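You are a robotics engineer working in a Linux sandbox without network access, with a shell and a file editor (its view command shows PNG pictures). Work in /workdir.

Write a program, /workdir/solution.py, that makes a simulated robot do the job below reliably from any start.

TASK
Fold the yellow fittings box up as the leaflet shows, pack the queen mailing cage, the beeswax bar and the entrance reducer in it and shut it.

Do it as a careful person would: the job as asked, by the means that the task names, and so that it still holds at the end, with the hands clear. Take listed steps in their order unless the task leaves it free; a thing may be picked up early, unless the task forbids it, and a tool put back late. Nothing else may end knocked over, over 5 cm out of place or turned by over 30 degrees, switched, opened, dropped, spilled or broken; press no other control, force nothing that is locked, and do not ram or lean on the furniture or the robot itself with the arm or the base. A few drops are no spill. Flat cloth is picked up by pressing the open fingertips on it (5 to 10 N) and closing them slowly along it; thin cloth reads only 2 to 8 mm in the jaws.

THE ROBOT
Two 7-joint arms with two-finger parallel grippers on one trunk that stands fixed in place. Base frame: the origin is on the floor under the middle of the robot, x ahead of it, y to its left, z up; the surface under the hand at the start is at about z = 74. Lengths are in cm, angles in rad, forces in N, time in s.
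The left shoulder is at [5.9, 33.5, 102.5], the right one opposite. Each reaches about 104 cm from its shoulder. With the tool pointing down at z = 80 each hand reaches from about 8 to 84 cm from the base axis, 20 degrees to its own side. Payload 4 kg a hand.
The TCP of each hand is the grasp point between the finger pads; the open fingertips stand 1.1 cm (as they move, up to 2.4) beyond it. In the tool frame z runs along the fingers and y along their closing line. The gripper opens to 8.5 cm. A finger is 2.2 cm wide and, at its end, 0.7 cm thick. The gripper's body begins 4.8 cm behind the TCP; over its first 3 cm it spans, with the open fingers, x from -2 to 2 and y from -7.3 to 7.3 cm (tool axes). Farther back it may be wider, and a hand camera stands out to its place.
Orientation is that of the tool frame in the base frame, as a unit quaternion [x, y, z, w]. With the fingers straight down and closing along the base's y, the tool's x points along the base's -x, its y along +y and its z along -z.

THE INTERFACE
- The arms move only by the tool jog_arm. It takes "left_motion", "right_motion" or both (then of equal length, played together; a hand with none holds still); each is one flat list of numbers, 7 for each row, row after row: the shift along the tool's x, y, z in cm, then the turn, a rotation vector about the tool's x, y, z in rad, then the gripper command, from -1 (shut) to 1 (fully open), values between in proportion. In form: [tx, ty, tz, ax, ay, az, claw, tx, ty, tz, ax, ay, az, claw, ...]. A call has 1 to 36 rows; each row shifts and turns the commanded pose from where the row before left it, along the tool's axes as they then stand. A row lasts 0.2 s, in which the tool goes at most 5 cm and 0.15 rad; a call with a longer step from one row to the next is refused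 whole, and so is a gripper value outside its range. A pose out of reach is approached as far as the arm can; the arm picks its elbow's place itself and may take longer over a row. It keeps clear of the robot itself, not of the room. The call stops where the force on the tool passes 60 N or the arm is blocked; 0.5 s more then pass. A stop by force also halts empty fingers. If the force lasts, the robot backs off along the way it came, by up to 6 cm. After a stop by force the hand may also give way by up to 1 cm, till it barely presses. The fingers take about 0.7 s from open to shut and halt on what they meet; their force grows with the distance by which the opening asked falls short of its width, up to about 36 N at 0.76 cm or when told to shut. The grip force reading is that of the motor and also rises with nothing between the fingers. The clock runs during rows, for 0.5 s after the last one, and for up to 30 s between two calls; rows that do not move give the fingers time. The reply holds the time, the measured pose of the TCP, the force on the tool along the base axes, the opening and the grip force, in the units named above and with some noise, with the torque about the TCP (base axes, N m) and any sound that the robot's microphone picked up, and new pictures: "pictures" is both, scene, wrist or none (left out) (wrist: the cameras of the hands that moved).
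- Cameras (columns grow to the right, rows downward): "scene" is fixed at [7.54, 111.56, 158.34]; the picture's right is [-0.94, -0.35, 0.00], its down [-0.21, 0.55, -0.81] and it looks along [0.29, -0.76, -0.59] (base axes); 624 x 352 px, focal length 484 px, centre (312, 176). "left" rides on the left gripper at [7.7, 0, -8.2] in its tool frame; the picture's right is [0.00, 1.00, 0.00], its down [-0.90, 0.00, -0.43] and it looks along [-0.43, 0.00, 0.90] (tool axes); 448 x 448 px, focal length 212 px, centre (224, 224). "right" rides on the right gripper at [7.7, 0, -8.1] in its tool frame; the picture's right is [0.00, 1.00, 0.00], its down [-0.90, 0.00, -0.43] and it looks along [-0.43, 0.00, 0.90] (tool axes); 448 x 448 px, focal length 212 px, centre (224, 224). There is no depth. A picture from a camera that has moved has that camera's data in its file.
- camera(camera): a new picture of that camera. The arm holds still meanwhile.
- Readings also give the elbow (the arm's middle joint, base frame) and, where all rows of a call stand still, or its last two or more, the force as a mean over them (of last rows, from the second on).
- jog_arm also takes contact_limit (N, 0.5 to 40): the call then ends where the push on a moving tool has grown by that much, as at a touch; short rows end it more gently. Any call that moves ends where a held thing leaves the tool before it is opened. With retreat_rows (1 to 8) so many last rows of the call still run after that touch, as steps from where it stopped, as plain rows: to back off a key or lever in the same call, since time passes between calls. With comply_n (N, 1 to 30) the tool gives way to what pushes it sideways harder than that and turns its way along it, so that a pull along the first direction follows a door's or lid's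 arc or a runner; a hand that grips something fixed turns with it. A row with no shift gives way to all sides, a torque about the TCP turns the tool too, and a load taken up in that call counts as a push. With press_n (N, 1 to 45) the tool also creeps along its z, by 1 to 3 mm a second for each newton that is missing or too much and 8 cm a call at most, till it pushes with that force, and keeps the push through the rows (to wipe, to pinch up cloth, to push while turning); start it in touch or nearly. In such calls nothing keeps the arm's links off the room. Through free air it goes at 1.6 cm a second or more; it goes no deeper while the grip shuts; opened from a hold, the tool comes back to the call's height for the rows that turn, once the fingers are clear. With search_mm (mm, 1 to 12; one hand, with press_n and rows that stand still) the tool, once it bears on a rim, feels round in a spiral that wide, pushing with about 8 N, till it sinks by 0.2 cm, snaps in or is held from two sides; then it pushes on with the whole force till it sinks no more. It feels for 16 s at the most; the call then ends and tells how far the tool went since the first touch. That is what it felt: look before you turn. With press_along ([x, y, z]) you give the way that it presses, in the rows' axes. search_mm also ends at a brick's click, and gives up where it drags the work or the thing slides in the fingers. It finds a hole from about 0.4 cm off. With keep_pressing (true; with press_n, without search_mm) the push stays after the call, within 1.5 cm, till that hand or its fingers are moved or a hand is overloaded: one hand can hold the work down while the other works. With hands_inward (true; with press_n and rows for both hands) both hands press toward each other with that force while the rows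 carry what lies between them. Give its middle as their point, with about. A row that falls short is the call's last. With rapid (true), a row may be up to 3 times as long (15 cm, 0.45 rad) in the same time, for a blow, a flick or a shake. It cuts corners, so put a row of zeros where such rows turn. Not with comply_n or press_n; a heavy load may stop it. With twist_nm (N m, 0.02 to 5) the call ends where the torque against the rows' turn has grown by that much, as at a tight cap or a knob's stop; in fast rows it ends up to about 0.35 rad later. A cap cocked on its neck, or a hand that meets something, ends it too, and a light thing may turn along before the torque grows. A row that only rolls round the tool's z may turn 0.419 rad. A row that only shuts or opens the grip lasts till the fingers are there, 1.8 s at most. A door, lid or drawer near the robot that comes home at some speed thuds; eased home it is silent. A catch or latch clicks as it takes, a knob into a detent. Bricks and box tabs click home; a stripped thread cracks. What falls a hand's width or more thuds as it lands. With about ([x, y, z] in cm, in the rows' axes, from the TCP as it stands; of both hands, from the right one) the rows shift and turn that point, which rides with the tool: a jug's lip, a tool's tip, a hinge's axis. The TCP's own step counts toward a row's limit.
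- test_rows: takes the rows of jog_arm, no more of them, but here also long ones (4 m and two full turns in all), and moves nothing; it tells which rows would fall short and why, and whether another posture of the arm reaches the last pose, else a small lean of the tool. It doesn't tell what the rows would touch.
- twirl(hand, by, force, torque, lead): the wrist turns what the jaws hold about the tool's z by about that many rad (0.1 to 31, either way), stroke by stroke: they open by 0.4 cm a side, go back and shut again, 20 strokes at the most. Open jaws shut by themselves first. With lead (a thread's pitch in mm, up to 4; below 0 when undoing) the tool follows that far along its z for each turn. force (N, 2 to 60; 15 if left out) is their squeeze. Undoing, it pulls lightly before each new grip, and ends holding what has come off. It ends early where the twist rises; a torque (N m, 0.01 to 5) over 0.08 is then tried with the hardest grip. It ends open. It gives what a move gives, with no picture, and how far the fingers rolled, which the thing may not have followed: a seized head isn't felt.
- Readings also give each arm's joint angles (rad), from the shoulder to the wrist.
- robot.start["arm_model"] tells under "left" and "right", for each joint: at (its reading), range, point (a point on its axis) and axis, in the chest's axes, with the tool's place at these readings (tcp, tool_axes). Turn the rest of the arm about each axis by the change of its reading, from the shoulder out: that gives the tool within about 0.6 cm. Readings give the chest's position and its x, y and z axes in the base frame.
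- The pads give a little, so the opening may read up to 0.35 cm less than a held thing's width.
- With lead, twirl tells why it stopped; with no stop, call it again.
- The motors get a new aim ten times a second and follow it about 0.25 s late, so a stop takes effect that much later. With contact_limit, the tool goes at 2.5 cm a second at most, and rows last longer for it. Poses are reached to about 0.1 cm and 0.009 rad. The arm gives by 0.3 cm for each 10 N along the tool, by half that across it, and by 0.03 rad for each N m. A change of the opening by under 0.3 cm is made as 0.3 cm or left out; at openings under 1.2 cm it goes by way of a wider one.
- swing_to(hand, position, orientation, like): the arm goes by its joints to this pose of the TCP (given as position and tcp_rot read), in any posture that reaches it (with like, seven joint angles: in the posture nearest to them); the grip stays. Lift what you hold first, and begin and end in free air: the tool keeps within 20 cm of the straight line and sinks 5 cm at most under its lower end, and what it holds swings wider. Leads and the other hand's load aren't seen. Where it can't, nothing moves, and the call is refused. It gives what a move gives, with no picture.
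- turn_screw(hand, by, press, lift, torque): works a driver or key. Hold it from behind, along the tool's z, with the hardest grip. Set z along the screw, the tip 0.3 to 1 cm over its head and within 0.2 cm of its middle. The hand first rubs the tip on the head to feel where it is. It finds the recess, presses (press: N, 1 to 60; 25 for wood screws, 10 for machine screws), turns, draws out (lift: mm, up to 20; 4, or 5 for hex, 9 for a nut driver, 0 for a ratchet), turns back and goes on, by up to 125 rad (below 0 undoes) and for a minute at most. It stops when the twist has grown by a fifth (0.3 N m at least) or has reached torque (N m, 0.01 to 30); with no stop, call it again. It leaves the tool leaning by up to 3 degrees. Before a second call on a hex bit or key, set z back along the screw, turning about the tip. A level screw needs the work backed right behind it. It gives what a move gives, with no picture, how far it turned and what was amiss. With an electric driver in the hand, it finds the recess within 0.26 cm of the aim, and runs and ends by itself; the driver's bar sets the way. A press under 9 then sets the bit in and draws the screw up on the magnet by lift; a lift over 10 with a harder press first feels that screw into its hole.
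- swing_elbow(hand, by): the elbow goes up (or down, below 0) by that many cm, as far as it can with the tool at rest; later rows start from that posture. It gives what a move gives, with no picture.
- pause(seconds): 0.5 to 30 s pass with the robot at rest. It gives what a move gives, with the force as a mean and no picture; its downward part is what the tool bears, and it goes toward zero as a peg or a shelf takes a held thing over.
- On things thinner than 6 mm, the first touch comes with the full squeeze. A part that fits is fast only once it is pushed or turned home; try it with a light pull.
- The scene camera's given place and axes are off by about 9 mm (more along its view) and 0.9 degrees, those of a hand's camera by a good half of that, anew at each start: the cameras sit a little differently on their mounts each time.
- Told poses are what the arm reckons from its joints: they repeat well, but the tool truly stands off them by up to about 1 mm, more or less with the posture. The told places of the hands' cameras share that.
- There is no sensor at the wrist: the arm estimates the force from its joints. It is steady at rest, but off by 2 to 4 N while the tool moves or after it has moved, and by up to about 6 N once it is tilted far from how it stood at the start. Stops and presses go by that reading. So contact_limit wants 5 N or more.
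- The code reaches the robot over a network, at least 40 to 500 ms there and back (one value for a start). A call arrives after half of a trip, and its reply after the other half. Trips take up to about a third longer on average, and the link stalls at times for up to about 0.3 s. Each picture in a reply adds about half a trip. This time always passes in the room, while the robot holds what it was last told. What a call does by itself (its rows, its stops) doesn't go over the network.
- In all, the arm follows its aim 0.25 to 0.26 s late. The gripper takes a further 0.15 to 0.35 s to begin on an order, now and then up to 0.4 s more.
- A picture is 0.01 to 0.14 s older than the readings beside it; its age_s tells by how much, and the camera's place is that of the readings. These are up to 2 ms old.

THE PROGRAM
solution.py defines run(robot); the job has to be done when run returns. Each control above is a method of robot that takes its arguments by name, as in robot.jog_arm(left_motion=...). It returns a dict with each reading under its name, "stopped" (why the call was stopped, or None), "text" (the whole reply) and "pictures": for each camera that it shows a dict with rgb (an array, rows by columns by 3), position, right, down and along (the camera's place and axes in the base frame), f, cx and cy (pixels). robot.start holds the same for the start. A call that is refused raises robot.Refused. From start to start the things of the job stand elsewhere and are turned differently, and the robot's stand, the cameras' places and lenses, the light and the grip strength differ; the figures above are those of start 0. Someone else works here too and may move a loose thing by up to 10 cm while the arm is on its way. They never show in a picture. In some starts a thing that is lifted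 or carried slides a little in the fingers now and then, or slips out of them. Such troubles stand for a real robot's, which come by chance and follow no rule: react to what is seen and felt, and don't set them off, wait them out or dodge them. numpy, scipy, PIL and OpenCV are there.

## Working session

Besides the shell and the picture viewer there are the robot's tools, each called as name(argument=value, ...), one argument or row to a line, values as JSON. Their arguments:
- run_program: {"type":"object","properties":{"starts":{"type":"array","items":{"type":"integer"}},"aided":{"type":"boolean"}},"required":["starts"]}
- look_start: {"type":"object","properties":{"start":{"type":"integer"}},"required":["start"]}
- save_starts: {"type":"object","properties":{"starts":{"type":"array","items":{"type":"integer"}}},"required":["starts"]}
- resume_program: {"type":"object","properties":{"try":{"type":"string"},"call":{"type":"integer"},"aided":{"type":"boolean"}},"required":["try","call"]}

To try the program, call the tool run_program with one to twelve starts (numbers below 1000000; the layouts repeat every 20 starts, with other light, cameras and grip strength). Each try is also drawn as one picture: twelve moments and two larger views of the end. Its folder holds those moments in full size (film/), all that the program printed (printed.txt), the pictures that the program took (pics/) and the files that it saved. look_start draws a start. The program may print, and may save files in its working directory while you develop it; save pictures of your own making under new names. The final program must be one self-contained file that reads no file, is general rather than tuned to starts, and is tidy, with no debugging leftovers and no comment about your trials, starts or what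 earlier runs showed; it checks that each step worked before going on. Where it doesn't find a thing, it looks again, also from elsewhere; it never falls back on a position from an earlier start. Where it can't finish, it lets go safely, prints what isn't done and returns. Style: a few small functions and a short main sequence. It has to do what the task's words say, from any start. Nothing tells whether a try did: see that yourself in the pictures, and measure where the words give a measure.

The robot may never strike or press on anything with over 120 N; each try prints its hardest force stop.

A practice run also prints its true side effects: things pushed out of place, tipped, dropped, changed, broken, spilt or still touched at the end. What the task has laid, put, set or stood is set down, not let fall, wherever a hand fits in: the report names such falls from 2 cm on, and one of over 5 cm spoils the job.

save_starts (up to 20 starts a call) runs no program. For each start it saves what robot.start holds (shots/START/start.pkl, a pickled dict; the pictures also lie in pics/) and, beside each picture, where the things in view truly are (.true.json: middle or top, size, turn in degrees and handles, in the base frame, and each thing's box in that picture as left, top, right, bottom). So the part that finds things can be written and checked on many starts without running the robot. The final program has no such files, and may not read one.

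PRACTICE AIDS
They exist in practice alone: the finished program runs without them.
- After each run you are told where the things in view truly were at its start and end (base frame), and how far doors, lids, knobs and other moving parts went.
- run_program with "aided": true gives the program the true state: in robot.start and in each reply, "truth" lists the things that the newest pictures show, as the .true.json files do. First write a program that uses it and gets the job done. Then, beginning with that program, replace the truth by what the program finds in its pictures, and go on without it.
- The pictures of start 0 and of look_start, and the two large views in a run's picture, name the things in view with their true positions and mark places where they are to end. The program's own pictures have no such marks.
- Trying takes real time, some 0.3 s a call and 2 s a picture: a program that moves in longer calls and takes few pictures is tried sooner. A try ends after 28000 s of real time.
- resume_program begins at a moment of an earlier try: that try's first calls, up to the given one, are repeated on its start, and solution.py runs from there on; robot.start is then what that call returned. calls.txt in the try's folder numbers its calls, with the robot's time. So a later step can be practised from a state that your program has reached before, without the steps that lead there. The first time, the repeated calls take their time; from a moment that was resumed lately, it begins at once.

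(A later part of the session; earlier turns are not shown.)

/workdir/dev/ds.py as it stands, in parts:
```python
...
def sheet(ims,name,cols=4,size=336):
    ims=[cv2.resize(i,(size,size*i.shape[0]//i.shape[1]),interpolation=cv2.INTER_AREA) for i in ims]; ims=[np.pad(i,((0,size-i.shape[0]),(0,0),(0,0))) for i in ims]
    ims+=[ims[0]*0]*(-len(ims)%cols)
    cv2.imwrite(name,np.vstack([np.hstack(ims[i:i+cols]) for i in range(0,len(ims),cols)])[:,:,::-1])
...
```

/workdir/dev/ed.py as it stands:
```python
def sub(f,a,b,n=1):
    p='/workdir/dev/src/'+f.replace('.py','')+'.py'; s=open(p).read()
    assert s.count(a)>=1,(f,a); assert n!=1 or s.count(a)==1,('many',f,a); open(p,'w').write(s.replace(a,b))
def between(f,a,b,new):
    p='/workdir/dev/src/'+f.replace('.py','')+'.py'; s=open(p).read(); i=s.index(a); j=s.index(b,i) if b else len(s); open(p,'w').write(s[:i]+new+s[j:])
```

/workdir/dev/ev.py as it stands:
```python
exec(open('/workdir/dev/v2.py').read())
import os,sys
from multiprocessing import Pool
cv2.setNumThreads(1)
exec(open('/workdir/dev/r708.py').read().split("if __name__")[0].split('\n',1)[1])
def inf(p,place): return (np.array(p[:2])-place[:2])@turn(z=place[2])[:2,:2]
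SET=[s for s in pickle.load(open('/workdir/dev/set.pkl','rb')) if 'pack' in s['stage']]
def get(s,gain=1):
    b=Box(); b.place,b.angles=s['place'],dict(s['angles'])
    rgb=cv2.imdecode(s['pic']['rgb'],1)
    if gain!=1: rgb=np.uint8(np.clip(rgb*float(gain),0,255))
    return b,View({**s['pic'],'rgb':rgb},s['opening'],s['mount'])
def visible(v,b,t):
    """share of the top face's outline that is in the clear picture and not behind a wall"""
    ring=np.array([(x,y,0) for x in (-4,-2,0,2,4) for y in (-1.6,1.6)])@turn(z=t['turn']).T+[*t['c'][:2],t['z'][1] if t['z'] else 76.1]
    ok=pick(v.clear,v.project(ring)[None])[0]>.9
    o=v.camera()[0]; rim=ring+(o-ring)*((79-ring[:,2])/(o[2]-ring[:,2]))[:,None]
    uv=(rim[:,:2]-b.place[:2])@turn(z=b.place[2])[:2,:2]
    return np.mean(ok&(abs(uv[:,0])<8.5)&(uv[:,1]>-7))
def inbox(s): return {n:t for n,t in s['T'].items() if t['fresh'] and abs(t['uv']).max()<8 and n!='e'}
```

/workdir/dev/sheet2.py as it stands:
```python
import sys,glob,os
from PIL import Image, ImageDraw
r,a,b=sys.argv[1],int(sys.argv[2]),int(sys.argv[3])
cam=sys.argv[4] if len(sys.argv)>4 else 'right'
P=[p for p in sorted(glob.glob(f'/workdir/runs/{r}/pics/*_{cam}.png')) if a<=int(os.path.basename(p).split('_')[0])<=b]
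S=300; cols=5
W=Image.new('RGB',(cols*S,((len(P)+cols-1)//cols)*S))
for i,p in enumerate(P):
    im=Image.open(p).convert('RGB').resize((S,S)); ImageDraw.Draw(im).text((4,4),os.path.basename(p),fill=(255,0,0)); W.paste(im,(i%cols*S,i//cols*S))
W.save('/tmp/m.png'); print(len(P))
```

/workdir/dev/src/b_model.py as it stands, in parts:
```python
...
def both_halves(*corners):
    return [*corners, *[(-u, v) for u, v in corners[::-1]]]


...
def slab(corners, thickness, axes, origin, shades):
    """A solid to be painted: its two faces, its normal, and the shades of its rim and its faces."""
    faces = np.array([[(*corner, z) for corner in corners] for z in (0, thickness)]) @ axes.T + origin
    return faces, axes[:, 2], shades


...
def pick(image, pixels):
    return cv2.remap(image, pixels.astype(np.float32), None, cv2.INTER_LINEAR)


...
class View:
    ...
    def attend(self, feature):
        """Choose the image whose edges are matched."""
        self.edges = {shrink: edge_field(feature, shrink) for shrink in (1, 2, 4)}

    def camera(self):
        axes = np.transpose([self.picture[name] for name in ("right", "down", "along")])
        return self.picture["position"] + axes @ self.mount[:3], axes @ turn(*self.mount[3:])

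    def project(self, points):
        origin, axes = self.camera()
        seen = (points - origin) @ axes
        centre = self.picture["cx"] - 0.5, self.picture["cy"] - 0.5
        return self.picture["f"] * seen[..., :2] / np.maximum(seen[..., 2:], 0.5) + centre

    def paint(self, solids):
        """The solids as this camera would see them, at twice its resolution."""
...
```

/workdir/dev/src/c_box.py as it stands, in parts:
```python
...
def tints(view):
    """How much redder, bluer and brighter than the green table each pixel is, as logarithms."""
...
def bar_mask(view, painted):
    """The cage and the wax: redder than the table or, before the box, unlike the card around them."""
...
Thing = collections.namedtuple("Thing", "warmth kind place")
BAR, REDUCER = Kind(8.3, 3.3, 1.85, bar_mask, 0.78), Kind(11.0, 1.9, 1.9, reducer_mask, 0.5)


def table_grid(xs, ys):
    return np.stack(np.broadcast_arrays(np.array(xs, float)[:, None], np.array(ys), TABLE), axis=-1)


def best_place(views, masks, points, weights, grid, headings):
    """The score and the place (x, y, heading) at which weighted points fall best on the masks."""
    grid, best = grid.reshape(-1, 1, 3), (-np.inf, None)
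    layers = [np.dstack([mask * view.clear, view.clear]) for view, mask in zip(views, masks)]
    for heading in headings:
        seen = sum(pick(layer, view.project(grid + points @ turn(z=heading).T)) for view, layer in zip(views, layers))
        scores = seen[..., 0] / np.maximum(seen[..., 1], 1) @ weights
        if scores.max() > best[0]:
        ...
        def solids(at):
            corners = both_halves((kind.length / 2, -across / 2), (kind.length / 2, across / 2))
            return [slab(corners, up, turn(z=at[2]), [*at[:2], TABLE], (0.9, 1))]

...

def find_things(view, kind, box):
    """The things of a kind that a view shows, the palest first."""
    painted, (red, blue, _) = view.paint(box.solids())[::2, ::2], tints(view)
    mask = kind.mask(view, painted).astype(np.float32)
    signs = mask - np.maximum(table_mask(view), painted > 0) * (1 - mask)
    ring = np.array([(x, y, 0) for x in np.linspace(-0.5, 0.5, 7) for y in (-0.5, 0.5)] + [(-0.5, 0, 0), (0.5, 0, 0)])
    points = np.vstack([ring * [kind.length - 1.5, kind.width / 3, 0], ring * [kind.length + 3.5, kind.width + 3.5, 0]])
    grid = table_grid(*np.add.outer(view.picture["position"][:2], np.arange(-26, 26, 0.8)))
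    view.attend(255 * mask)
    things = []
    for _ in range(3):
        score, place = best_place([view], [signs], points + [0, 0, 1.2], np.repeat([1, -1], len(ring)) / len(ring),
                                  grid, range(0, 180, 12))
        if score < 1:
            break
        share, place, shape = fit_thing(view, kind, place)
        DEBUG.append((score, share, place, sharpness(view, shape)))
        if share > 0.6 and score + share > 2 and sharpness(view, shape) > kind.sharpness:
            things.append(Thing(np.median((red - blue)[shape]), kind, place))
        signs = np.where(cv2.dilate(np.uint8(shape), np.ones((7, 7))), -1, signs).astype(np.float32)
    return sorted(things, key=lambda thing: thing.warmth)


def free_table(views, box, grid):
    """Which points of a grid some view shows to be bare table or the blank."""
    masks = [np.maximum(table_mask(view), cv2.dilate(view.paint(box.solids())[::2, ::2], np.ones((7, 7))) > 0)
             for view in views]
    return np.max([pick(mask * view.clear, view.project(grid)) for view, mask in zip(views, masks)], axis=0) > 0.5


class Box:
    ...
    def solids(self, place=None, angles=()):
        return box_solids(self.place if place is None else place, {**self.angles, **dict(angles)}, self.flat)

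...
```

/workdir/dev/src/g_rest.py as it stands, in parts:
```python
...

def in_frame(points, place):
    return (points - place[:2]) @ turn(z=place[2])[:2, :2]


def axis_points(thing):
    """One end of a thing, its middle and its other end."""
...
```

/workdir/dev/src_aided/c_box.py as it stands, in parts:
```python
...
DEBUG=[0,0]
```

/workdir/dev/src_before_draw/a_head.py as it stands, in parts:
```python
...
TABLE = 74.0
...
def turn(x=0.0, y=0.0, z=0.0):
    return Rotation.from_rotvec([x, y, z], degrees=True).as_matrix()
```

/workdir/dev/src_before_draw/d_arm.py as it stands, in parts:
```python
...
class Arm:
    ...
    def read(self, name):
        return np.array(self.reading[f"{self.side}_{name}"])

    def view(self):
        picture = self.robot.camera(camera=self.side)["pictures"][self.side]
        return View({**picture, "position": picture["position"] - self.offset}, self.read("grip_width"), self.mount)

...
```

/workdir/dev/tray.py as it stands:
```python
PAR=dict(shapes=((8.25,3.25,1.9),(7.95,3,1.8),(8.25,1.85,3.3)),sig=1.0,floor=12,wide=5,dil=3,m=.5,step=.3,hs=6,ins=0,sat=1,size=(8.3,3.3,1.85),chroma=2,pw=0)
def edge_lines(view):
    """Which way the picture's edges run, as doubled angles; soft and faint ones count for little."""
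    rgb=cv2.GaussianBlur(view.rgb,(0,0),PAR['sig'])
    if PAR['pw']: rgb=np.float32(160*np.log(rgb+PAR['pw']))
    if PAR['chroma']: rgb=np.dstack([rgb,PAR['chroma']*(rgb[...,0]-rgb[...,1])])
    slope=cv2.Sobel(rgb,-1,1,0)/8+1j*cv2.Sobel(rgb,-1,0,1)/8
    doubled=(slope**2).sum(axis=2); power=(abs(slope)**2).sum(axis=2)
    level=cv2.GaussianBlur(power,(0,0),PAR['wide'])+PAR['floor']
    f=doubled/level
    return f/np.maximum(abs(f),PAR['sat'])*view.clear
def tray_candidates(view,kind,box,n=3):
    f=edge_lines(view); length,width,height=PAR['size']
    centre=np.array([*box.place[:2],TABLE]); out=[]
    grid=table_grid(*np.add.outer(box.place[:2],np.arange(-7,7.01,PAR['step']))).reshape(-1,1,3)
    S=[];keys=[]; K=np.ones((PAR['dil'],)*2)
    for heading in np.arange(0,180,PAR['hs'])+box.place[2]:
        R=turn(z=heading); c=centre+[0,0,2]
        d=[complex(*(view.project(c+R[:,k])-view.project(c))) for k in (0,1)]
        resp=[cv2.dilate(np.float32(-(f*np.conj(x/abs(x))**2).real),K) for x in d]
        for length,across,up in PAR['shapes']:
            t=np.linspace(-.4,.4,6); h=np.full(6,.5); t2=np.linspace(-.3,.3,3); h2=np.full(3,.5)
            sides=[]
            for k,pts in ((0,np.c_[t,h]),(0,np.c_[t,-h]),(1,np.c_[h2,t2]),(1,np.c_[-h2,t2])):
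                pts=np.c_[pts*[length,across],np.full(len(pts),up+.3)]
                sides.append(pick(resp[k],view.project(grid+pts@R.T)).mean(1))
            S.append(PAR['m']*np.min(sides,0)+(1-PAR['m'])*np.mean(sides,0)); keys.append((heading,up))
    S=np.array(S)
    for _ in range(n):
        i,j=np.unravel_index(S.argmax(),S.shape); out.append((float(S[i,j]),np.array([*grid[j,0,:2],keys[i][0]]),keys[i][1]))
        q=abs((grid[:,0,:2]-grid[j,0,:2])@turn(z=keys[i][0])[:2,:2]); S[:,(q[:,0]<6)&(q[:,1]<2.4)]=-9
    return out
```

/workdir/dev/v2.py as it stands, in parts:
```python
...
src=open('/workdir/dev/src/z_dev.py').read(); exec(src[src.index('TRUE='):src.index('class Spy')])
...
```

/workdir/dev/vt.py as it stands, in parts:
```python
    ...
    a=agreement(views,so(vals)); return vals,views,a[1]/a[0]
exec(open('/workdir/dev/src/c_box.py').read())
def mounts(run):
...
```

View /tmp/m.png

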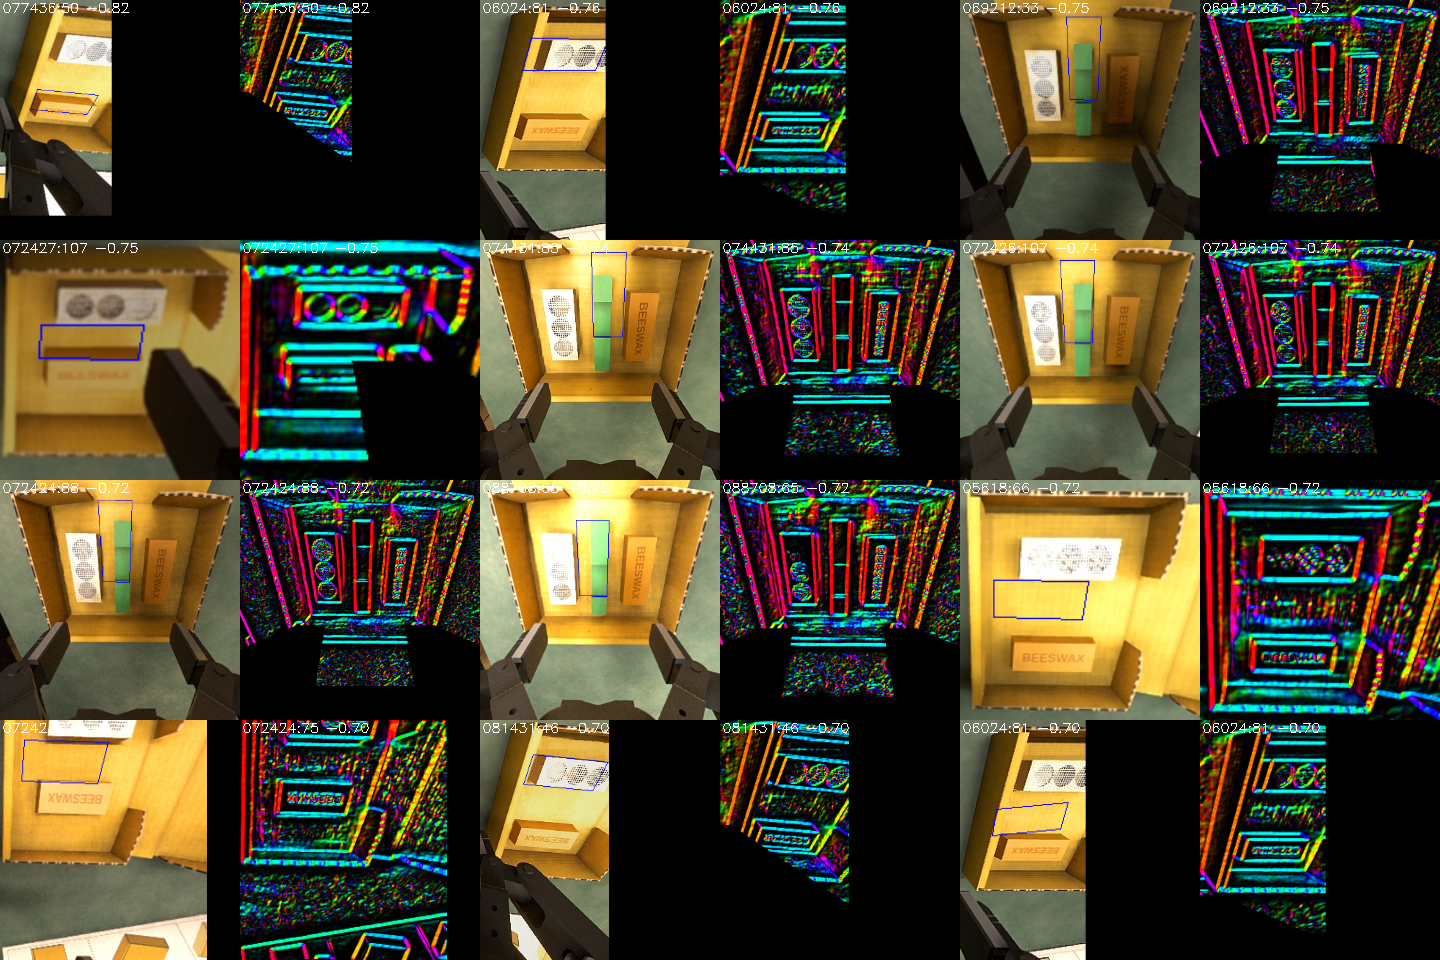

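```bash
cd /workdir && python3 - <<'E'
exec(open('/workdir/dev/ed.py').read())
sub('c_box.py','''def find_things(view, kind, box):
    """The things of a kind that a view shows, the palest first."""
    painted, (red, blue, _) = view.paint(box.solids())[::2, ::2], tints(view)
    mask = kind.mask(view, painted).astype(np.float32)
''','''def edge_lines(view):
    """Which way the picture's edges run, as complex numbers of twice that angle; soft edges count for little."""
    colours = cv2.GaussianBlur(np.dstack([view.rgb, view.rgb @ np.float32([2, -2, 0])]), (0, 0), 1)
    slopes = cv2.Sobel(colours, -1, 0, 1) - 1j * cv2.Sobel(colours, -1, 1, 0)
    lines = np.sum(slopes ** 2, axis=2) / (cv2.GaussianBlur(np.sum(abs(slopes) ** 2, axis=2), (0, 0), 5) + 40 ** 2)
    return view.clear * lines / np.maximum(abs(lines), 1)


def outline_scores(view, lines, middles, heading):
    """How well all four sides of a bar's top are seen, for each of the tops and each of the middles."""
    axes, sides = turn(z=heading), []
    for along, across in ((0, 1), (1, 0)):
        way = complex(*view.project(middles.mean(0) + axes[:, along]) - view.project(middles.mean(0)))
        alike = cv2.dilate(np.float32(np.real(lines * np.conj(way) / way)), np.ones((3, 3)))
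        for end in (-0.5, 0.5):
            side = np.eye(3)[[along, across, 2]].T @ [np.linspace(-0.35, 0.35, 5), [end] * 5, [1] * 5]
            sides.append([pick(alike, view.project(middles[:, None] + side.T * top @ axes.T)).mean(1) for top in TOPS])
    return (np.min(sides, axis=0) + np.mean(sides, axis=0)) / 2


def bars_in_tray(view, box):
    """The places of bars in the folded box, told by their outlines, as colours mislead there."""
    middles = table_grid(*np.add.outer(box.place[:2], np.arange(-7, 7, 0.3))).reshape(-1, 3)
    lines, headings = edge_lines(view), box.place[2] + np.arange(0, 180, 6)
    scores = np.array([outline_scores(view, lines, middles, heading).max(axis=0) for heading in headings])
    while scores.max() > 0.76:
        row, column = np.unravel_index(scores.argmax(), scores.shape)
        place = np.array([*middles[column, :2], headings[row]])
        DEBUG.append((scores.max(), 9, place, 9))
        yield place
        scores[:, np.all(abs(in_frame(middles[:, :2], place)) < [7, 2.4], axis=1)] = 0


def find_things(view, kind, box):
    """The things of a kind that a view shows, the palest first."""
    painted, (red, blue, _) = view.paint(box.solids())[::2, ::2], tints(view)
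    mask, things = kind.mask(view, painted).astype(np.float32), []
    if kind is BAR and box.angles:
        for place in bars_in_tray(view, box):
            top = view.project(outline(place, 3, 1, 2.2)[None])
            things.append(Thing(np.median(pick(red - blue, top)), kind, place))
        cv2.fillConvexPoly(mask, np.int32(view.project(outline(box.place, 8.65, 7.65, 5))), 0)
''')
sub('c_box.py','''    view.attend(255 * mask)
    things = []
''','''    view.attend(255 * mask)
''')
sub('c_box.py','''11.0, 1.9, 1.9, reducer_mask, 0.5)

''','''11.0, 1.9, 1.9, reducer_mask, 0.5)
TOPS = (8.25, 3.25, 2.2), (7.95, 3.0, 2.1), (8.25, 1.85, 3.6)  # of the cage, the wax and a bar on its side


def in_frame(points, place):
    return (points - place[:2]) @ turn(z=place[2])[:2, :2]


def outline(place, half_u, half_v, height):
    """The corners of a level rectangle about a place (x, y, heading)."""
    corners = both_halves((half_u, -half_v), (half_u, half_v))
    return slab(corners, height, turn(z=place[2]), [*place[:2], TABLE], None)[0][1]

''')
sub('g_rest.py','''def in_frame(points, place):
    return (points - place[:2]) @ turn(z=place[2])[:2, :2]


''','')
E
cat > dev/ev5.py <<'E'
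exec(open('/workdir/dev/ev.py').read())
def one(a):
    i,gain=a; s=SET[i]; b,v=get(s,gain); DEBUG.clear(); t=time.time()
    P=list(bars_in_tray(v,b)); want=[n for n,t in inbox(s).items() if visible(v,b,t)>.85]; res=[]
    for (sc,_,p,_) in DEBUG:
        e,n=min([(np.hypot(*(p[:2]-t['c'][:2])),n) for n,t in s['T'].items()] or [(99,'?')])
        res.append((round(float(sc),2),round(e,1),n,inf(p,b.place).round(1).tolist(),round(p[2]-b.place[2])))
    return s['id'],want,res,v.camera()[0][2]<96,time.time()-t
if __name__=='__main__':
  with Pool(2) as p:
    for gain in eval(sys.argv[1]):
        R=p.map(one,[(i,gain) for i,s in enumerate(SET) if 'reducer' not in s['stage']])
        print(gain,len(R),'time %.2f'%np.mean([r[4] for r in R]))
        for close in (1,0):
            for n in 'qb':
                H=[(max([sc for sc,e,m,*_ in r[2] if m==n and e<1] or [0]),r[0]) for r in R if r[3]==close and n in r[1]]
                print(' close',close,n,sum(h>0 for h,_ in H),len(H),np.percentile([h for h,_ in H if h>0],[2,10,50]),[i for h,i in H if h==0][:12])
        F=[(r[0],r[3],*x) for r in R for x in r[2] if x[1]>=1 or x[2]=='e']; print(' false',len(F))
        for f in F[:25]: print('   ',*f)
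E
export OMP_NUM_THREADS=1 OPENBLAS_NUM_THREADS=1; time python3 dev/ev5.py "(1,1.3)"
```

```text
1 1013 time 0.23
 close 1 q 142 152 [0.87 0.96 0.97] ['071_start212:18', '071_start212:22', '071_start212:25', '072_start427:80', '072_start427:90', '072_start427:109', '072_start427:119', '072_start427:138', '072_start429:75', '072_start429:78']
 close 1 b 81 82 [0.91 0.95 0.97] ['078_start436:79']
 close 0 q 37 37 [0.99 1.   1.  ] []
 close 0 b 49 68 [0.77 0.85 0.97] ['072_start424:74', '072_start426:95', '072_start427:88', '072_start427:98', '072_start427:104', '072_start427:114', '072_start427:124', '072_start427:127', '072_start427:133', '072_start427:136', '078_start436:72', '079_start436:33']
 false 18
    072_start425:86 False 0.85 3.6 b [-0.7, -3.4] 90
    072_start425:95 False 0.9 3.6 b [-0.7, -3.4] 90
    072_start425:108 False 0.84 3.6 b [-0.7, -3.4] 90
    072_start427:78 False 0.81 3.4 b [-1.0, -0.4] 90
    072_start427:88 False 0.82 3.4 b [-1.0, -0.7] 90
    072_start427:98 False 0.77 3.4 b [-1.0, -0.4] 90
    072_start427:107 False 0.82 3.4 b [-1.0, -0.7] 90
    072_start427:117 False 0.79 3.4 b [-1.0, -0.4] 90
    072_start427:127 False 0.83 3.4 b [-1.0, -0.4] 90
    072_start427:136 False 0.82 3.4 b [-1.0, -0.4] 90
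    078_start436:72 False 0.8 1.0 b [-5.8, 0.6] 96
    079_start436:41 False 0.81 1.5 b [-5.8, -0.7] 96
    079_start436:49 False 0.8 1.0 b [-5.5, -0.1] 96
    079_start436:57 False 0.77 1.3 b [-5.8, -0.1] 96
    079_start436:65 False 0.79 1.5 b [-5.8, -0.7] 96
    079_start436:73 False 0.86 1.0 b [-5.5, -0.1] 96
    079_start436:81 False 0.8 1.5 b [-5.8, -0.7] 96
    079_start436:89 False 0.88 1.0 b [-5.5, -0.1] 96
1.3 1013 time 0.21
 close 1 q 142 152 [0.87 0.96 0.97] ['071_start212:18', '071_start212:22', '071_start212:25', '072_start427:80', '072_start427:90', '072_start427:109', '072_start427:119', '072_start427:138', '072_start429:75', '072_start429:78']
 close 1 b 80 82 [0.84 0.88 0.95] ['072_start429:78', '078_start436:79']
 close 0 q 37 37 [0.99 1.   1.  ] []
 close 0 b 47 68 [0.77 0.8  0.97] ['072_start423:114', '072_start424:74', '072_start425:86', '072_start425:95', '072_start425:108', '072_start426:83', '072_start426:95', '072_start427:88', '072_start427:98', '072_start427:127', '072_start427:133', '072_start427:136']
 false 20
    072_start423:114 False 0.86 1.2 b [-5.8, 0.1] 90
    072_start425:86 False 0.95 1.4 b [1.4, -2.5] 90
    072_start425:95 False 0.93 1.4 b [1.4, -2.5] 90
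    072_start425:108 False 0.91 1.3 b [1.4, -2.5] 96
    072_start426:98 False 0.81 2.6 b [-0.1, -1.6] 108
    072_start427:78 False 0.81 3.4 b [-1.0, -0.4] 90
    072_start427:88 False 0.82 3.4 b [-1.0, -0.7] 90
    072_start427:98 False 0.77 3.4 b [-1.0, -0.4] 90
    072_start427:107 False 0.82 3.4 b [-1.0, -0.7] 90
    072_start427:117 False 0.79 3.4 b [-1.0, -0.4] 90
    072_start427:127 False 0.83 3.4 b [-1.0, -0.4] 90
    072_start427:136 False 0.82 3.4 b [-1.0, -0.4] 90
    078_start436:72 False 0.76 1.0 b [-5.8, 0.6] 96
    079_start436:38 False 0.77 7.1 b [1.1, -4.3] 0
    079_start436:41 False 0.87 1.0 b [-5.5, -0.1] 90
    079_start436:49 False 0.84 1.0 b [-5.5, -0.1] 96
    079_start436:65 False 0.81 1.0 b [-5.5, -0.1] 96
    079_start436:73 False 0.9 1.0 b [-5.5, -0.1] 96
    079_start436:81 False 0.82 1.5 b [-5.8, -0.7] 96
    079_start436:89 False 0.92 1.0 b [-5.5, -0.1] 96
real	3m49.896s
user	7m34.492s
sys	0m0.357s
```

```bash
cd /workdir && cat > dev/ev6.py <<'E'
exec(open('/workdir/dev/ev.py').read())
ims=[]
for id in sys.argv[1:]:
    s=[s for s in SET if s['id']==id][0]; b,v=get(s); DEBUG.clear(); P=list(bars_in_tray(v,b))
    lines=edge_lines(v); rgb=v.picture['rgb'].copy(); txt=''
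    for n,t in inbox(s).items():
        cv2.polylines(rgb,[np.int32(v.project(outline([*t['c'][:2],t['turn']],4.1,1.6,2.2)))],True,(255,0,0))
        g=table_grid(*np.add.outer(t['c'][:2],np.arange(-.6,.61,.15))).reshape(-1,3)
        txt+=' %s %.2f'%(n,outline_scores(v,lines,g,t['turn']).max())
    for p in P: cv2.polylines(rgb,[np.int32(v.project(outline(p,4.1,1.6,2.2)))],True,(0,0,255))
    print(id,txt,[(round(float(d[0]),2),inf(d[2],b.place).round(1).tolist()) for d in DEBUG]); ims.append(rgb)
sheet(ims,'/tmp/m.png',3,448)
E
python3 dev/ev6.py 071_start212:18 072_start427:80 072_start429:75 072_start429:78 078_start436:79 072_start425:95
```

```text
071_start212:18  q 0.56 b 0.99 [(0.99, [2.6, -0.1])]
072_start427:80  q 0.76 b 0.97 [(0.97, [2.3, -0.1])]
072_start429:75  q 0.76 b 0.98 [(0.96, [2.3, 0.2])]
072_start429:78  q 0.75 b 0.98 [(0.97, [2.3, 0.2])]
078_start436:79  b 0.50 []
072_start425:95  q 1.00 b 0.96 [(1.0, [-4.6, 0.1]), (0.96, [2.6, -2.5]), (0.9, [-0.7, -3.4])]
```

View /tmp/m.png

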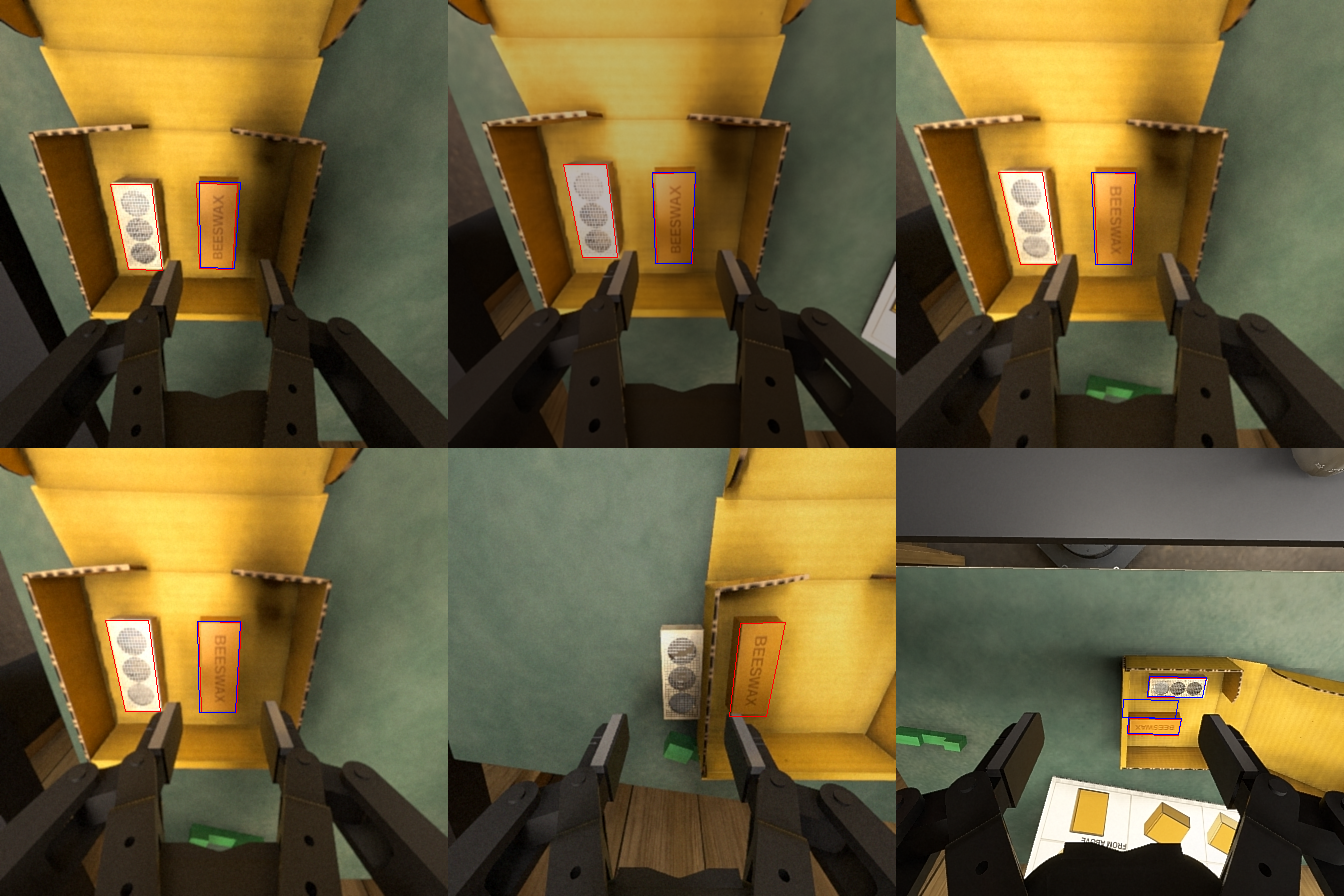

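```bash
cd /workdir && sed -i 's/while scores.max() > 0.76:/while scores.max() > 0.85:/' dev/src/c_box.py && python3 dev/r708.py | cut -c1-220; cat > dev/ev7.py <<'E'
exec(open('/workdir/dev/ev.py').read())
new=find_things; old_ns=dict(globals()); src=open('/workdir/dev/final_v5.py').read()
exec(src[src.index('def find_things'):src.index('def free_table')],old_ns); old=old_ns['find_things']
def one(i):
    s=SET[i]; out=[]
    for f in (old,new):
        b,v=get(s); got=set(); false=[]
        for t in f(v,BAR,b):
            e,n=min([(np.hypot(*(t.place[:2]-x['c'][:2])),n) for n,x in s['T'].items() if n!='e'] or [(99,'?')])
            if abs(inf(t.place,b.place)).max()>8: (got.add(n) if e<1.2 else false.append(inf(t.place,b.place).round().tolist()))
            elif f is new and e<1: got.add('w%s%.1f'%(n,t.warmth))
        out.append((got,false))
    return s['id'],out
if __name__=='__main__':
    I=[i for i,s in enumerate(SET) if 'reducer' not in s['stage']][::3]
    with Pool(2) as p: R=p.map(one,I)
    W={'q':[],'b':[]}
    for id,(o,n) in R:
        for g in list(n[0]):
            if g[0]=='w': W[g[1]].append(float(g[2:])); n[0].discard(g)
        if o!=n: print(id,o,n)
    print(len(R),sum(len(o[0]) for _,(o,n) in R),sum(len(n[0]) for _,(o,n) in R))
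    for k in W: print(k,np.percentile(W[k],[0,10,50,90,100]))
E
export OMP_NUM_THREADS=1 OPENBLAS_NUM_THREADS=1; time python3 dev/ev7.py
```

```text
mount [ 0.01  0.25 -0.25  0.62  0.13 -0.34]
552 [0.99 9.00 [-4.6 -0.1 90. ] s9.00 OK] [1.27 0.30 [-20.03   2.66  84.  ] s0.38] [1.22 0.18 [-19.23  -6.14  96.  ] s0.27] [1.31 -0.00 [-24.83  -9.34  72.  ] s0.00]
573 [0.98 9.00 [-4.6 -0.1 90. ] s9.00 OK] [1.15 0.16 [-19.02   1.83  88.49] s0.11] [1.19 0.09 [-22.22  -5.79 133.5 ] s0.34] [1.03 0.09 [-20.84  -2.08 132.14] s0.28]
578 [1.62 0.87 [ -9.2  -45.03   4.91] s0.99 OK]
582 [1.00 9.00 [-4.3  0.2 90. ] s9.00 OK] [1.59 0.54 [ 7.9  19.33 77.84] s0.47] [1.20 0.33 [20.96 -8.75 79.93] s0.51] [1.16 0.16 [20.86  0.01 83.85] s0.34]
585 [0.98 9.00 [-4.3 -0.1 90. ] s9.00 OK] [1.09 0.37 [-12.82  10.67  51.51] s0.19] [1.21 0.13 [-19.01   7.34  90.08] s0.15] [1.28 0.03 [-14.95  14.61  24.65] s0.33]
614 [0.98 9.00 [-4.6 -0.1 90. ] s9.00 OK] [1.17 0.16 [-19.61   1.78  72.  ] s0.25] [1.26 0.15 [-22.12  -6.39  88.76] s0.45] [1.57 0.15 [-19.06  -6.23  91.54] s0.06]
626 [0.98 9.00 [-4.3  0.2 90. ] s9.00 OK] [1.23 0.21 [-18.98   9.33  90.18] s0.12] [1.11 0.14 [-19.11   0.54  89.9 ] s0.22] [1.36 0.06 [-23.16   1.89  81.4 ] s0.38]
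655 [0.98 9.00 [-4.3 -0.1 90. ] s9.00 OK]
665 [1.00 9.00 [-4.3  0.2 90. ] s9.00 OK] [1.36 0.54 [ 7.94 19.31 77.8 ] s0.46]
719 [0.97 9.00 [-5.5  0.2 90. ] s9.00 OK] [0.88 9.00 [-1.6 -0.1 96. ] s9.00 OK] [1.10 0.17 [-19.04   2.52  88.76] s0.11] [1.19 0.09 [-21.52  -4.26 132.75] s0.29] [1.12 0.02 [-25.94 -10.93  45.71] s0.10]
728 [0.99 9.00 [-5.2  0.2 90. ] s9.00 OK] [0.95 9.00 [-1.3  0.2 96. ] s9.00 OK] [1.34 0.55 [ 7.99 19.46 77.74] s0.50]
671 [1.00 9.00 [-4.6  0.2 90. ] s9.00 OK] [1.06 0.47 [-19.77 -30.15  90.51] s0.71] [1.00 0.42 [-20.47 -30.27  90.53] s0.64] [1.07 0.43 [-19.86 -20.56  90.23] s0.58]
072_start423:70 ({'q'}, []) (set(), [[-5.0, -12.0]])
078_start436:12 (set(), []) ({'q'}, [])
078_start436:20 (set(), []) ({'q'}, [])
078_start436:30 (set(), []) ({'q'}, [])
079_start436:7 (set(), []) ({'q'}, [])
338 232 235
q [-0.2 -0.1  0.   0.2  0.2]
b [0.2  0.55 1.1  1.3  1.5 ]
real	2m54.250s
user	5m43.733s
sys	0m0.327s
```

```bash
cd /workdir && cat > /tmp/t.py <<'E'
exec(open('/workdir/dev/ev7.py').read().split("if __name__=='__main__':\n    I")[0])
s=[s for s in SET if s['id']=='072_start423:70'][0]; ims=[]
for f in (old,new):
    b,v=get(s); DEBUG.clear(); ts=f(v,BAR,b); print([inf(t.place,b.place) for t in ts],[t.place[2] for t in ts],{n:(t['uv'],t['turn'],t['z']) for n,t in s['T'].items()},DEBUG)
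    rgb=v.picture['rgb'].copy()
    for t in ts: cv2.polylines(rgb,[np.int32(v.project(outline(t.place,4.1,1.6,1.9)))],True,(0,0,255))
    cv2.polylines(rgb,[np.int32(v.project(outline(b.place,8.65,7.65,5)))],True,(255,0,0))
    ims.append(rgb)
ims.append(np.uint8(np.dstack([255*bar_mask(v,v.paint(b.solids())[::2,::2])*v.clear]*3)))
sheet(ims,'/tmp/m.png',3,448)
E
python3 /tmp/t.py
```

```text
[array([ -5.62, -12.69])] [np.float64(63.59212072297608)] {'q': (array([ -6.46, -13.13]), -116.0, [74.0, 77.2]), 'b': (array([  7.87, -39.96]), 68.0, [74.0, 75.8]), 'e': (array([ 20.99, -43.09]), -10.0, [74.0, 75.9])} []
[array([ -5.49, -12.41])] [np.float64(63.542037430755926)] {'q': (array([ -6.46, -13.13]), -116.0, [74.0, 77.2]), 'b': (array([  7.87, -39.96]), 68.0, [74.0, 75.8]), 'e': (array([ 20.99, -43.09]), -10.0, [74.0, 75.9])} [(np.float64(1.986481949687004), np.float32(0.80143946), array([38.37,  2.81, 63.54]), np.float64(0.9749098235561001)), (np.float64(1.125), np.float32(0.44222632), array([ 28.39, -17.26,  90.1 ]), np.float64(0.4948233346275936)), (np.float64(1.015625), np.float32(0.4534115), array([ 28.38, -14.85,  90.38]), np.float64(0.4946808510638298))]
```

View /tmp/m.png

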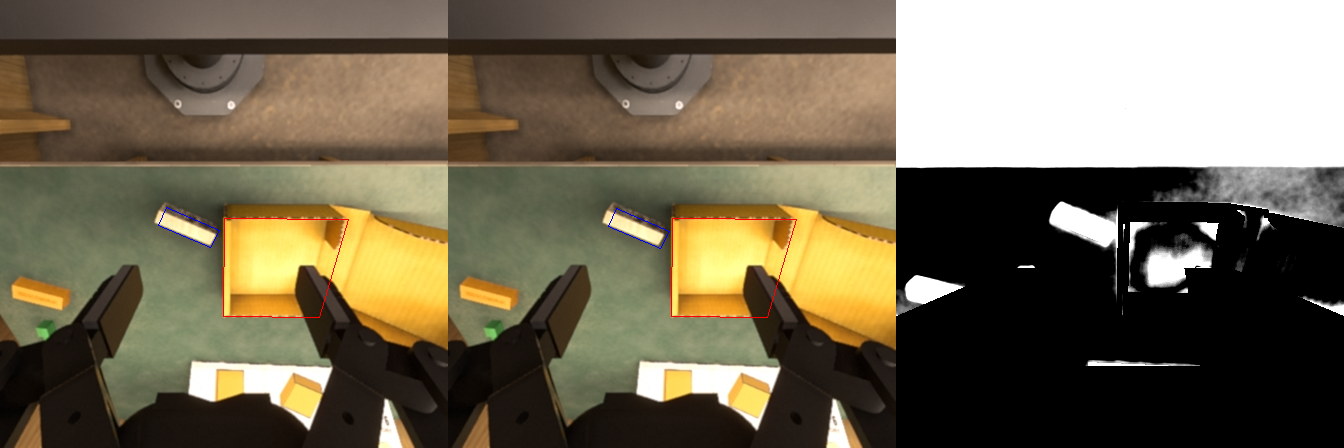

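```bash
cd /workdir && cat runs/083_start501/printed.txt; cat runs/063_start301/printed.txt; ls runs/083_start501; head -c 600 runs/083_start501/calls.txt; awk '{t=$2; if (NR>1 && NR<200) printf "%s:%s%.1f ", $1, substr($4,1,1), t-p; p=t}' runs/083_start501/calls.txt; echo; cat runs/065_start301/log.txt | cut -c1-200; python3 dev/sheet2.py 087_start705 540 640
```

```text
fold_side: stopped in row 7 (left hand): the force on the tool passed its limit at 60 N (the readings are from after the stop); the commanded pose is now the measured one
The box is folded, packed and shut.
fold_side: stopped in row 8 (left hand): the force on the tool passed its limit at 60 N (the readings are from after the stop); the commanded pose is now the measured one
The box is folded, packed and shut.
calls.txt
film
film.png
pics
printed.txt
solution.py
1 0.1 s camera
2 0.5 s camera
3 4.1 s jog_arm
4 6.1 s swing_to
5 7.0 s jog_arm
6 8.4 s jog_arm
7 10.6 s swing_to
8 11.5 s jog_arm
9 12.8 s jog_arm
10 13.0 s camera
11 14.8 s jog_arm
12 15.1 s camera
13 17.7 s jog_arm
14 21.7 s jog_arm
15 21.9 s camera
16 23.7 s jog_arm
17 26.8 s jog_arm
18 29.1 s swing_to
19 30.0 s jog_arm
20 30.2 s camera
21 32.5 s jog_arm
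22 35.6 s jog_arm
23 38.1 s swing_to
24 39.0 s jog_arm
25 39.2 s camera
26 41.1 s jog_arm
27 43.0 s jog_arm
28 43.2 s camera
29 44.9 s jog_arm
30 45.1 s camera
31 48.1 s jog_arm
32 50.0 s swing_to
33 54.0 s jog_arm
34 54.1 s camera
35 56.8 2:c0.4 3:j3.6 4:s2.0 5:j0.9 6:j1.4 7:s2.2 8:j0.9 9:j1.3 10:c0.2 11:j1.8 12:c0.3 13:j2.6 14:j4.0 15:c0.2 16:j1.8 17:j3.1 18:s2.3 19:j0.9 20:c0.2 21:j2.3 22:j3.1 23:s2.5 24:j0.9 25:c0.2 26:j1.9 27:j1.9 28:c0.2 29:j1.7 30:c0.2 31:j3.0 32:s1.9 33:j4.0 34:c0.1 35:j2.7 36:j3.1 37:s1.9 38:j0.9 39:c0.2 40:j2.3 41:j5.8 42:s3.6 43:j0.8 44:c0.2 45:j1.4 46:c0.2 47:j2.6 48:c0.2 49:j2.8 50:c0.2 51:j4.5 52:j3.1 53:s2.3 54:j1.1 55:c0.2 56:c0.3 57:j1.1 58:j4.5 59:j2.1 60:j0.9 61:j4.5 62:j2.1 63:j7.8 64:j1.5 65:j1.5 66:j2.0 67:j1.0 68:j0.9 69:c0.2 70:c0.3 71:j2.1 72:j2.7 73:j1.9 74:j3.1 75:s2.1 76:j0.9 77:c0.2 78:c0.3 79:j3.3 80:j4.9 81:s2.6 82:j0.9 83:c0.1 84:c0.4 85:j1.6 86:j2.2 87:j2.8 88:j1.6 89:c0.2 90:c0.3 91:j1.6 92:j2.0 93:j2.3 94:j1.9 95:j2.7 96:j3.1 97:j2.7 98:j1.9 99:j1.5 100:j4.9 101:s4.0 102:j0.9 103:j1.8 104:j2.1 105:c0.2 106:c0.4 107:j2.7 108:j4.9 109:s3.2 110:j0.9 111:c0.3 112:c0.2 113:j1.6 114:j2.3 115:j2.3 116:j1.1 117:c0.1 118:c0.3 119:j1.7 120:j1.8 121:j2.1 122:j2.1 123:j2.2 124:j2.3 125:j1.6 126:c0.2 127:c0.3 128:j1.8 129:c0.2 130:c0.3 131:j2.4 132:j4.5 133:j1.3 134:j1.1 135:j1.3 136:j4.5 137:j1.6 138:j1.7 139:j4.9 140:s3.9 141:j0.9 142:j1.9 143:j1.9 144:c0.2 145:c0.3 146:j6.0 147:s3.2 148:j0.9 149:j2.7 150:c0.2 151:c0.3 152:j2.5 153:j2.4 154:j2.3 155:j1.9 156:c0.2 157:c0.3 158:j1.9 159:j1.8 160:j2.1 161:j2.1 162:j2.1 163:j2.3 164:j1.6 165:c0.2 166:c0.3 167:j2.3 168:c0.2 169:c0.3 170:j2.9 171:j4.5 172:j1.3 173:j1.1 174:j1.1 175:j4.4 176:j1.9 177:j1.7 178:j1.3 179:j5.6 180:s3.7 181:j0.9 182:j1.9 183:j1.7 184:c0.2 185:c0.3 186:j4.5 187:c0.2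 188:c0.3 189:j1.8 190:j2.3 191:j2.3 192:j1.9 193:c0.2 194:c0.3 195:j9.1 196:j1.4 197:j2.0 198:c0.2 199:c0.3 
   wide search [38.13 11.05  6.05] q 0.73
0 find the blank:
   calib [37.91 11.36  6.25] err [-0.01  0.04 -0.09] [-0.26 -0.25  0.84  0.2   0.16 -0.3 ] [0.98, 0.99, 0.96, 0.98]
   calib [37.94 11.32  6.31] err [ 0.02  0.   -0.03] [-0.08 -0.02 -0.31  0.09  0.02  0.25] [0.96, 0.94, 0.94, 0.95]
2 survey the table:
   work [43. 20.  0.] [ 0.03 -0.04  0.  ]
39 clear the blank's way: 3:q0.1b0.2 3:e0.1 4:q0.2b0.3 4: 5:b0.0 5: 6:b0.4 6:e0.0
50 slide the blank to the: [-5.1 -8.6  6.2]
      80 travel r tip [-18.67   0.1   13.94] F [2. 0. 1.] w 3.01  [ 0.   -0.03] NS=0 BW=-0 FW=0 FS=0
      81 travel l tip [ 5.53 -0.02 11.05] F [-0. -1.  3.] w 3.01  [ 0.   -0.03] FS=0 BW=-0 FW=0 NS=0
      83 travel l tip [ 5.48 -0.05 11.05] F [-1.  0.  1.] w 3.01  [ 0.   -0.03] FS=0 FW=0 BW=-0 NS=0
      86 pin l tip [ 5.42 -0.    1.46] F [ 2. -1.  3.] w 3.01  [-0.04  0.01] FS=0 BW=-0 FW=0 NS=0
      87 touch l tip [5.48 0.   0.34] F [ 1. -1.  3.] w 3.01 touch [-0.04 -0.01] FS=0 BW=0 FW=0 NS=0
      88 press l tip [ 5.49 -0.02  0.29] F [-4.  2. 29.] w 2.95  [-0.   -0.01] FS=0 FW=0 BW=0 NS=0
      89 travel r tip [-15.47   0.01  11.08] F [-1. -1.  1.] w 3.01  [-0.   -0.01] FS=0 FW=0 BW=0 NS=0
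      92 pry_up r tip [-15.51   0.08   0.89] F [ 2. -0.  2.] w 3.01  [ 0.01 -0.08] NS=0 FS=0 FW=0 BW=0
      93 touch r tip [-15.54   0.05   0.08] F [1. 2. 3.] w 3.01 touch [ 0.01 -0.08] NS=0 FS=0 FW=0 BW=0
      94 pry_up r tip [-14.05  -0.04   0.08] F [-12.   1.   2.] w 3.04  [ 0.45 -0.1 ] NS=0 FS=0 FW=0 BW=0
      95 pry_up r tip [-11.81  -0.04   4.21] F [-10.  -2.   9.] w 3.04  [ 0.47 -0.13] NS=58 FS=0 FW=0 BW=0
      96 pry_up r tip [-15.98  -0.1    5.26] F [2. 1. 1.] w 3.01  [ 0.47 -0.13] FS=0 NS=26 FW=0 BW=0
      97 rise r tip [-15.96  -0.08  11.  ] F [ 1.  0. -0.] w 3.01  [ 0.47 -0.13] FS=0 FW=0 BW=0 NS=26
      98 travel r tip [-12.5   -0.08  11.  ] F [0. 1. 1.] w 3.01  [ 0.47 -0.13] FS=0 FW=0 BW=0 NS=26
      101 travel r tip [-16.13  -0.06  10.96] F [3. 1. 2.] w 3.01  [-0.02 -0.08] FS=0 FW=0 BW=0 NS=26
      104 get_under r tip [-16.02  -0.04   0.75] F [ 2. -0.  1.] w 3.01  [-0.02 -0.09] NS=26 FS=0 FW=0 BW=0
      105 fold_side r tip [-6.85  0.02  2.76] F [-8. -3.  9.] w 3.04  [-0.02 -0.09] NS=140 FS=0 FW=0 BW=0
      106 fold_side r tip [-6.4   0.06  2.24] F [-11.  -4.  13.] w 3.01  [ 0.02 -0.07] NS=150 FS=0 FW=0 BW=0
      107 fold_side r tip [-6.13  0.06  1.72] F [-9. -4. 11.] w 2.95  [ 0.04 -0.07] NS=159 FS=0 FW=0 BW=0
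      108 fold_side r tip [-12.61  -0.03  10.91] F [-0.  1.  1.] w 2.92  [ 0.04 -0.07] FS=0 NS=86 FW=0 BW=0
      109 rise l tip [5.05 0.05 5.73] F [-1.  1. -0.] w 3.08 touch [-0.24 -0.07] FS=0 NS=86 BW=0 FW=0
      110 rise l tip [ 4.98 -0.05 22.02] F [ 2. -0. -1.] w 3.08  [-0.24 -0.07] NS=86 FW=0 BW=0 FS=0
      111 travel l tip [ 2.1  20.98 22.12] F [ 0. -2.  2.] w 8.51  [-0.23 -0.06] NS=86 FW=0 BW=0
      113 travel l tip [ 2.03 20.99 21.94] F [1. 1. 2.] w 8.51  [-0.24 -0.07] NS=86 FW=0 BW=0 FS=0
      114 rise r tip [-12.56  -0.04  21.99] F [ 0.  1. -0.] w 2.92  [-0.23 -0.06] NS=86 BW=0 FW=0
      115 travel r tip [  5.91 -14.02  22.18] F [ 1. -0.  0.] w 8.51  [-0.23 -0.06] FW=0 BW=0
      116 travel r tip [  6.15 -14.1   21.95] F [2. 1. 1.] w 8.51  [-0.23 -0.06] FW=0 BW=0
79 fold up the near side: NS=24/26(12 q0.94) NS=84(14 q0.90)
t 196 rms [0.02 0.06 0.08]
15
```

View /tmp/m.png

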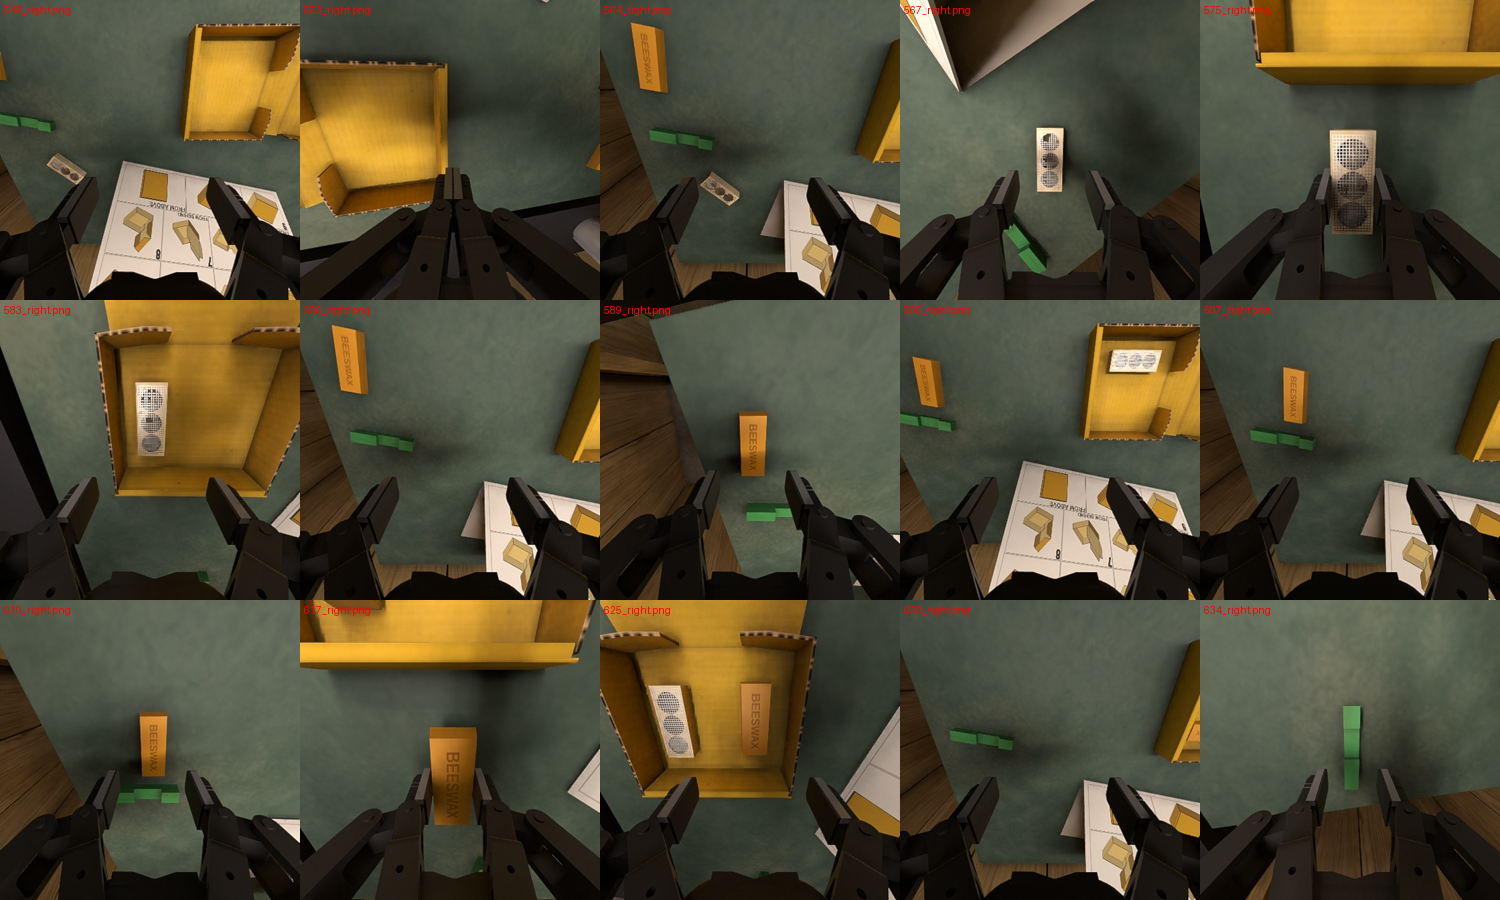

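```bash
cd /workdir && cat > solution.py <<'E'
def run(robot):
    print(robot.start["text"][:1500])
    robot.camera(camera="scene")
E
```

```text
(no output)
```

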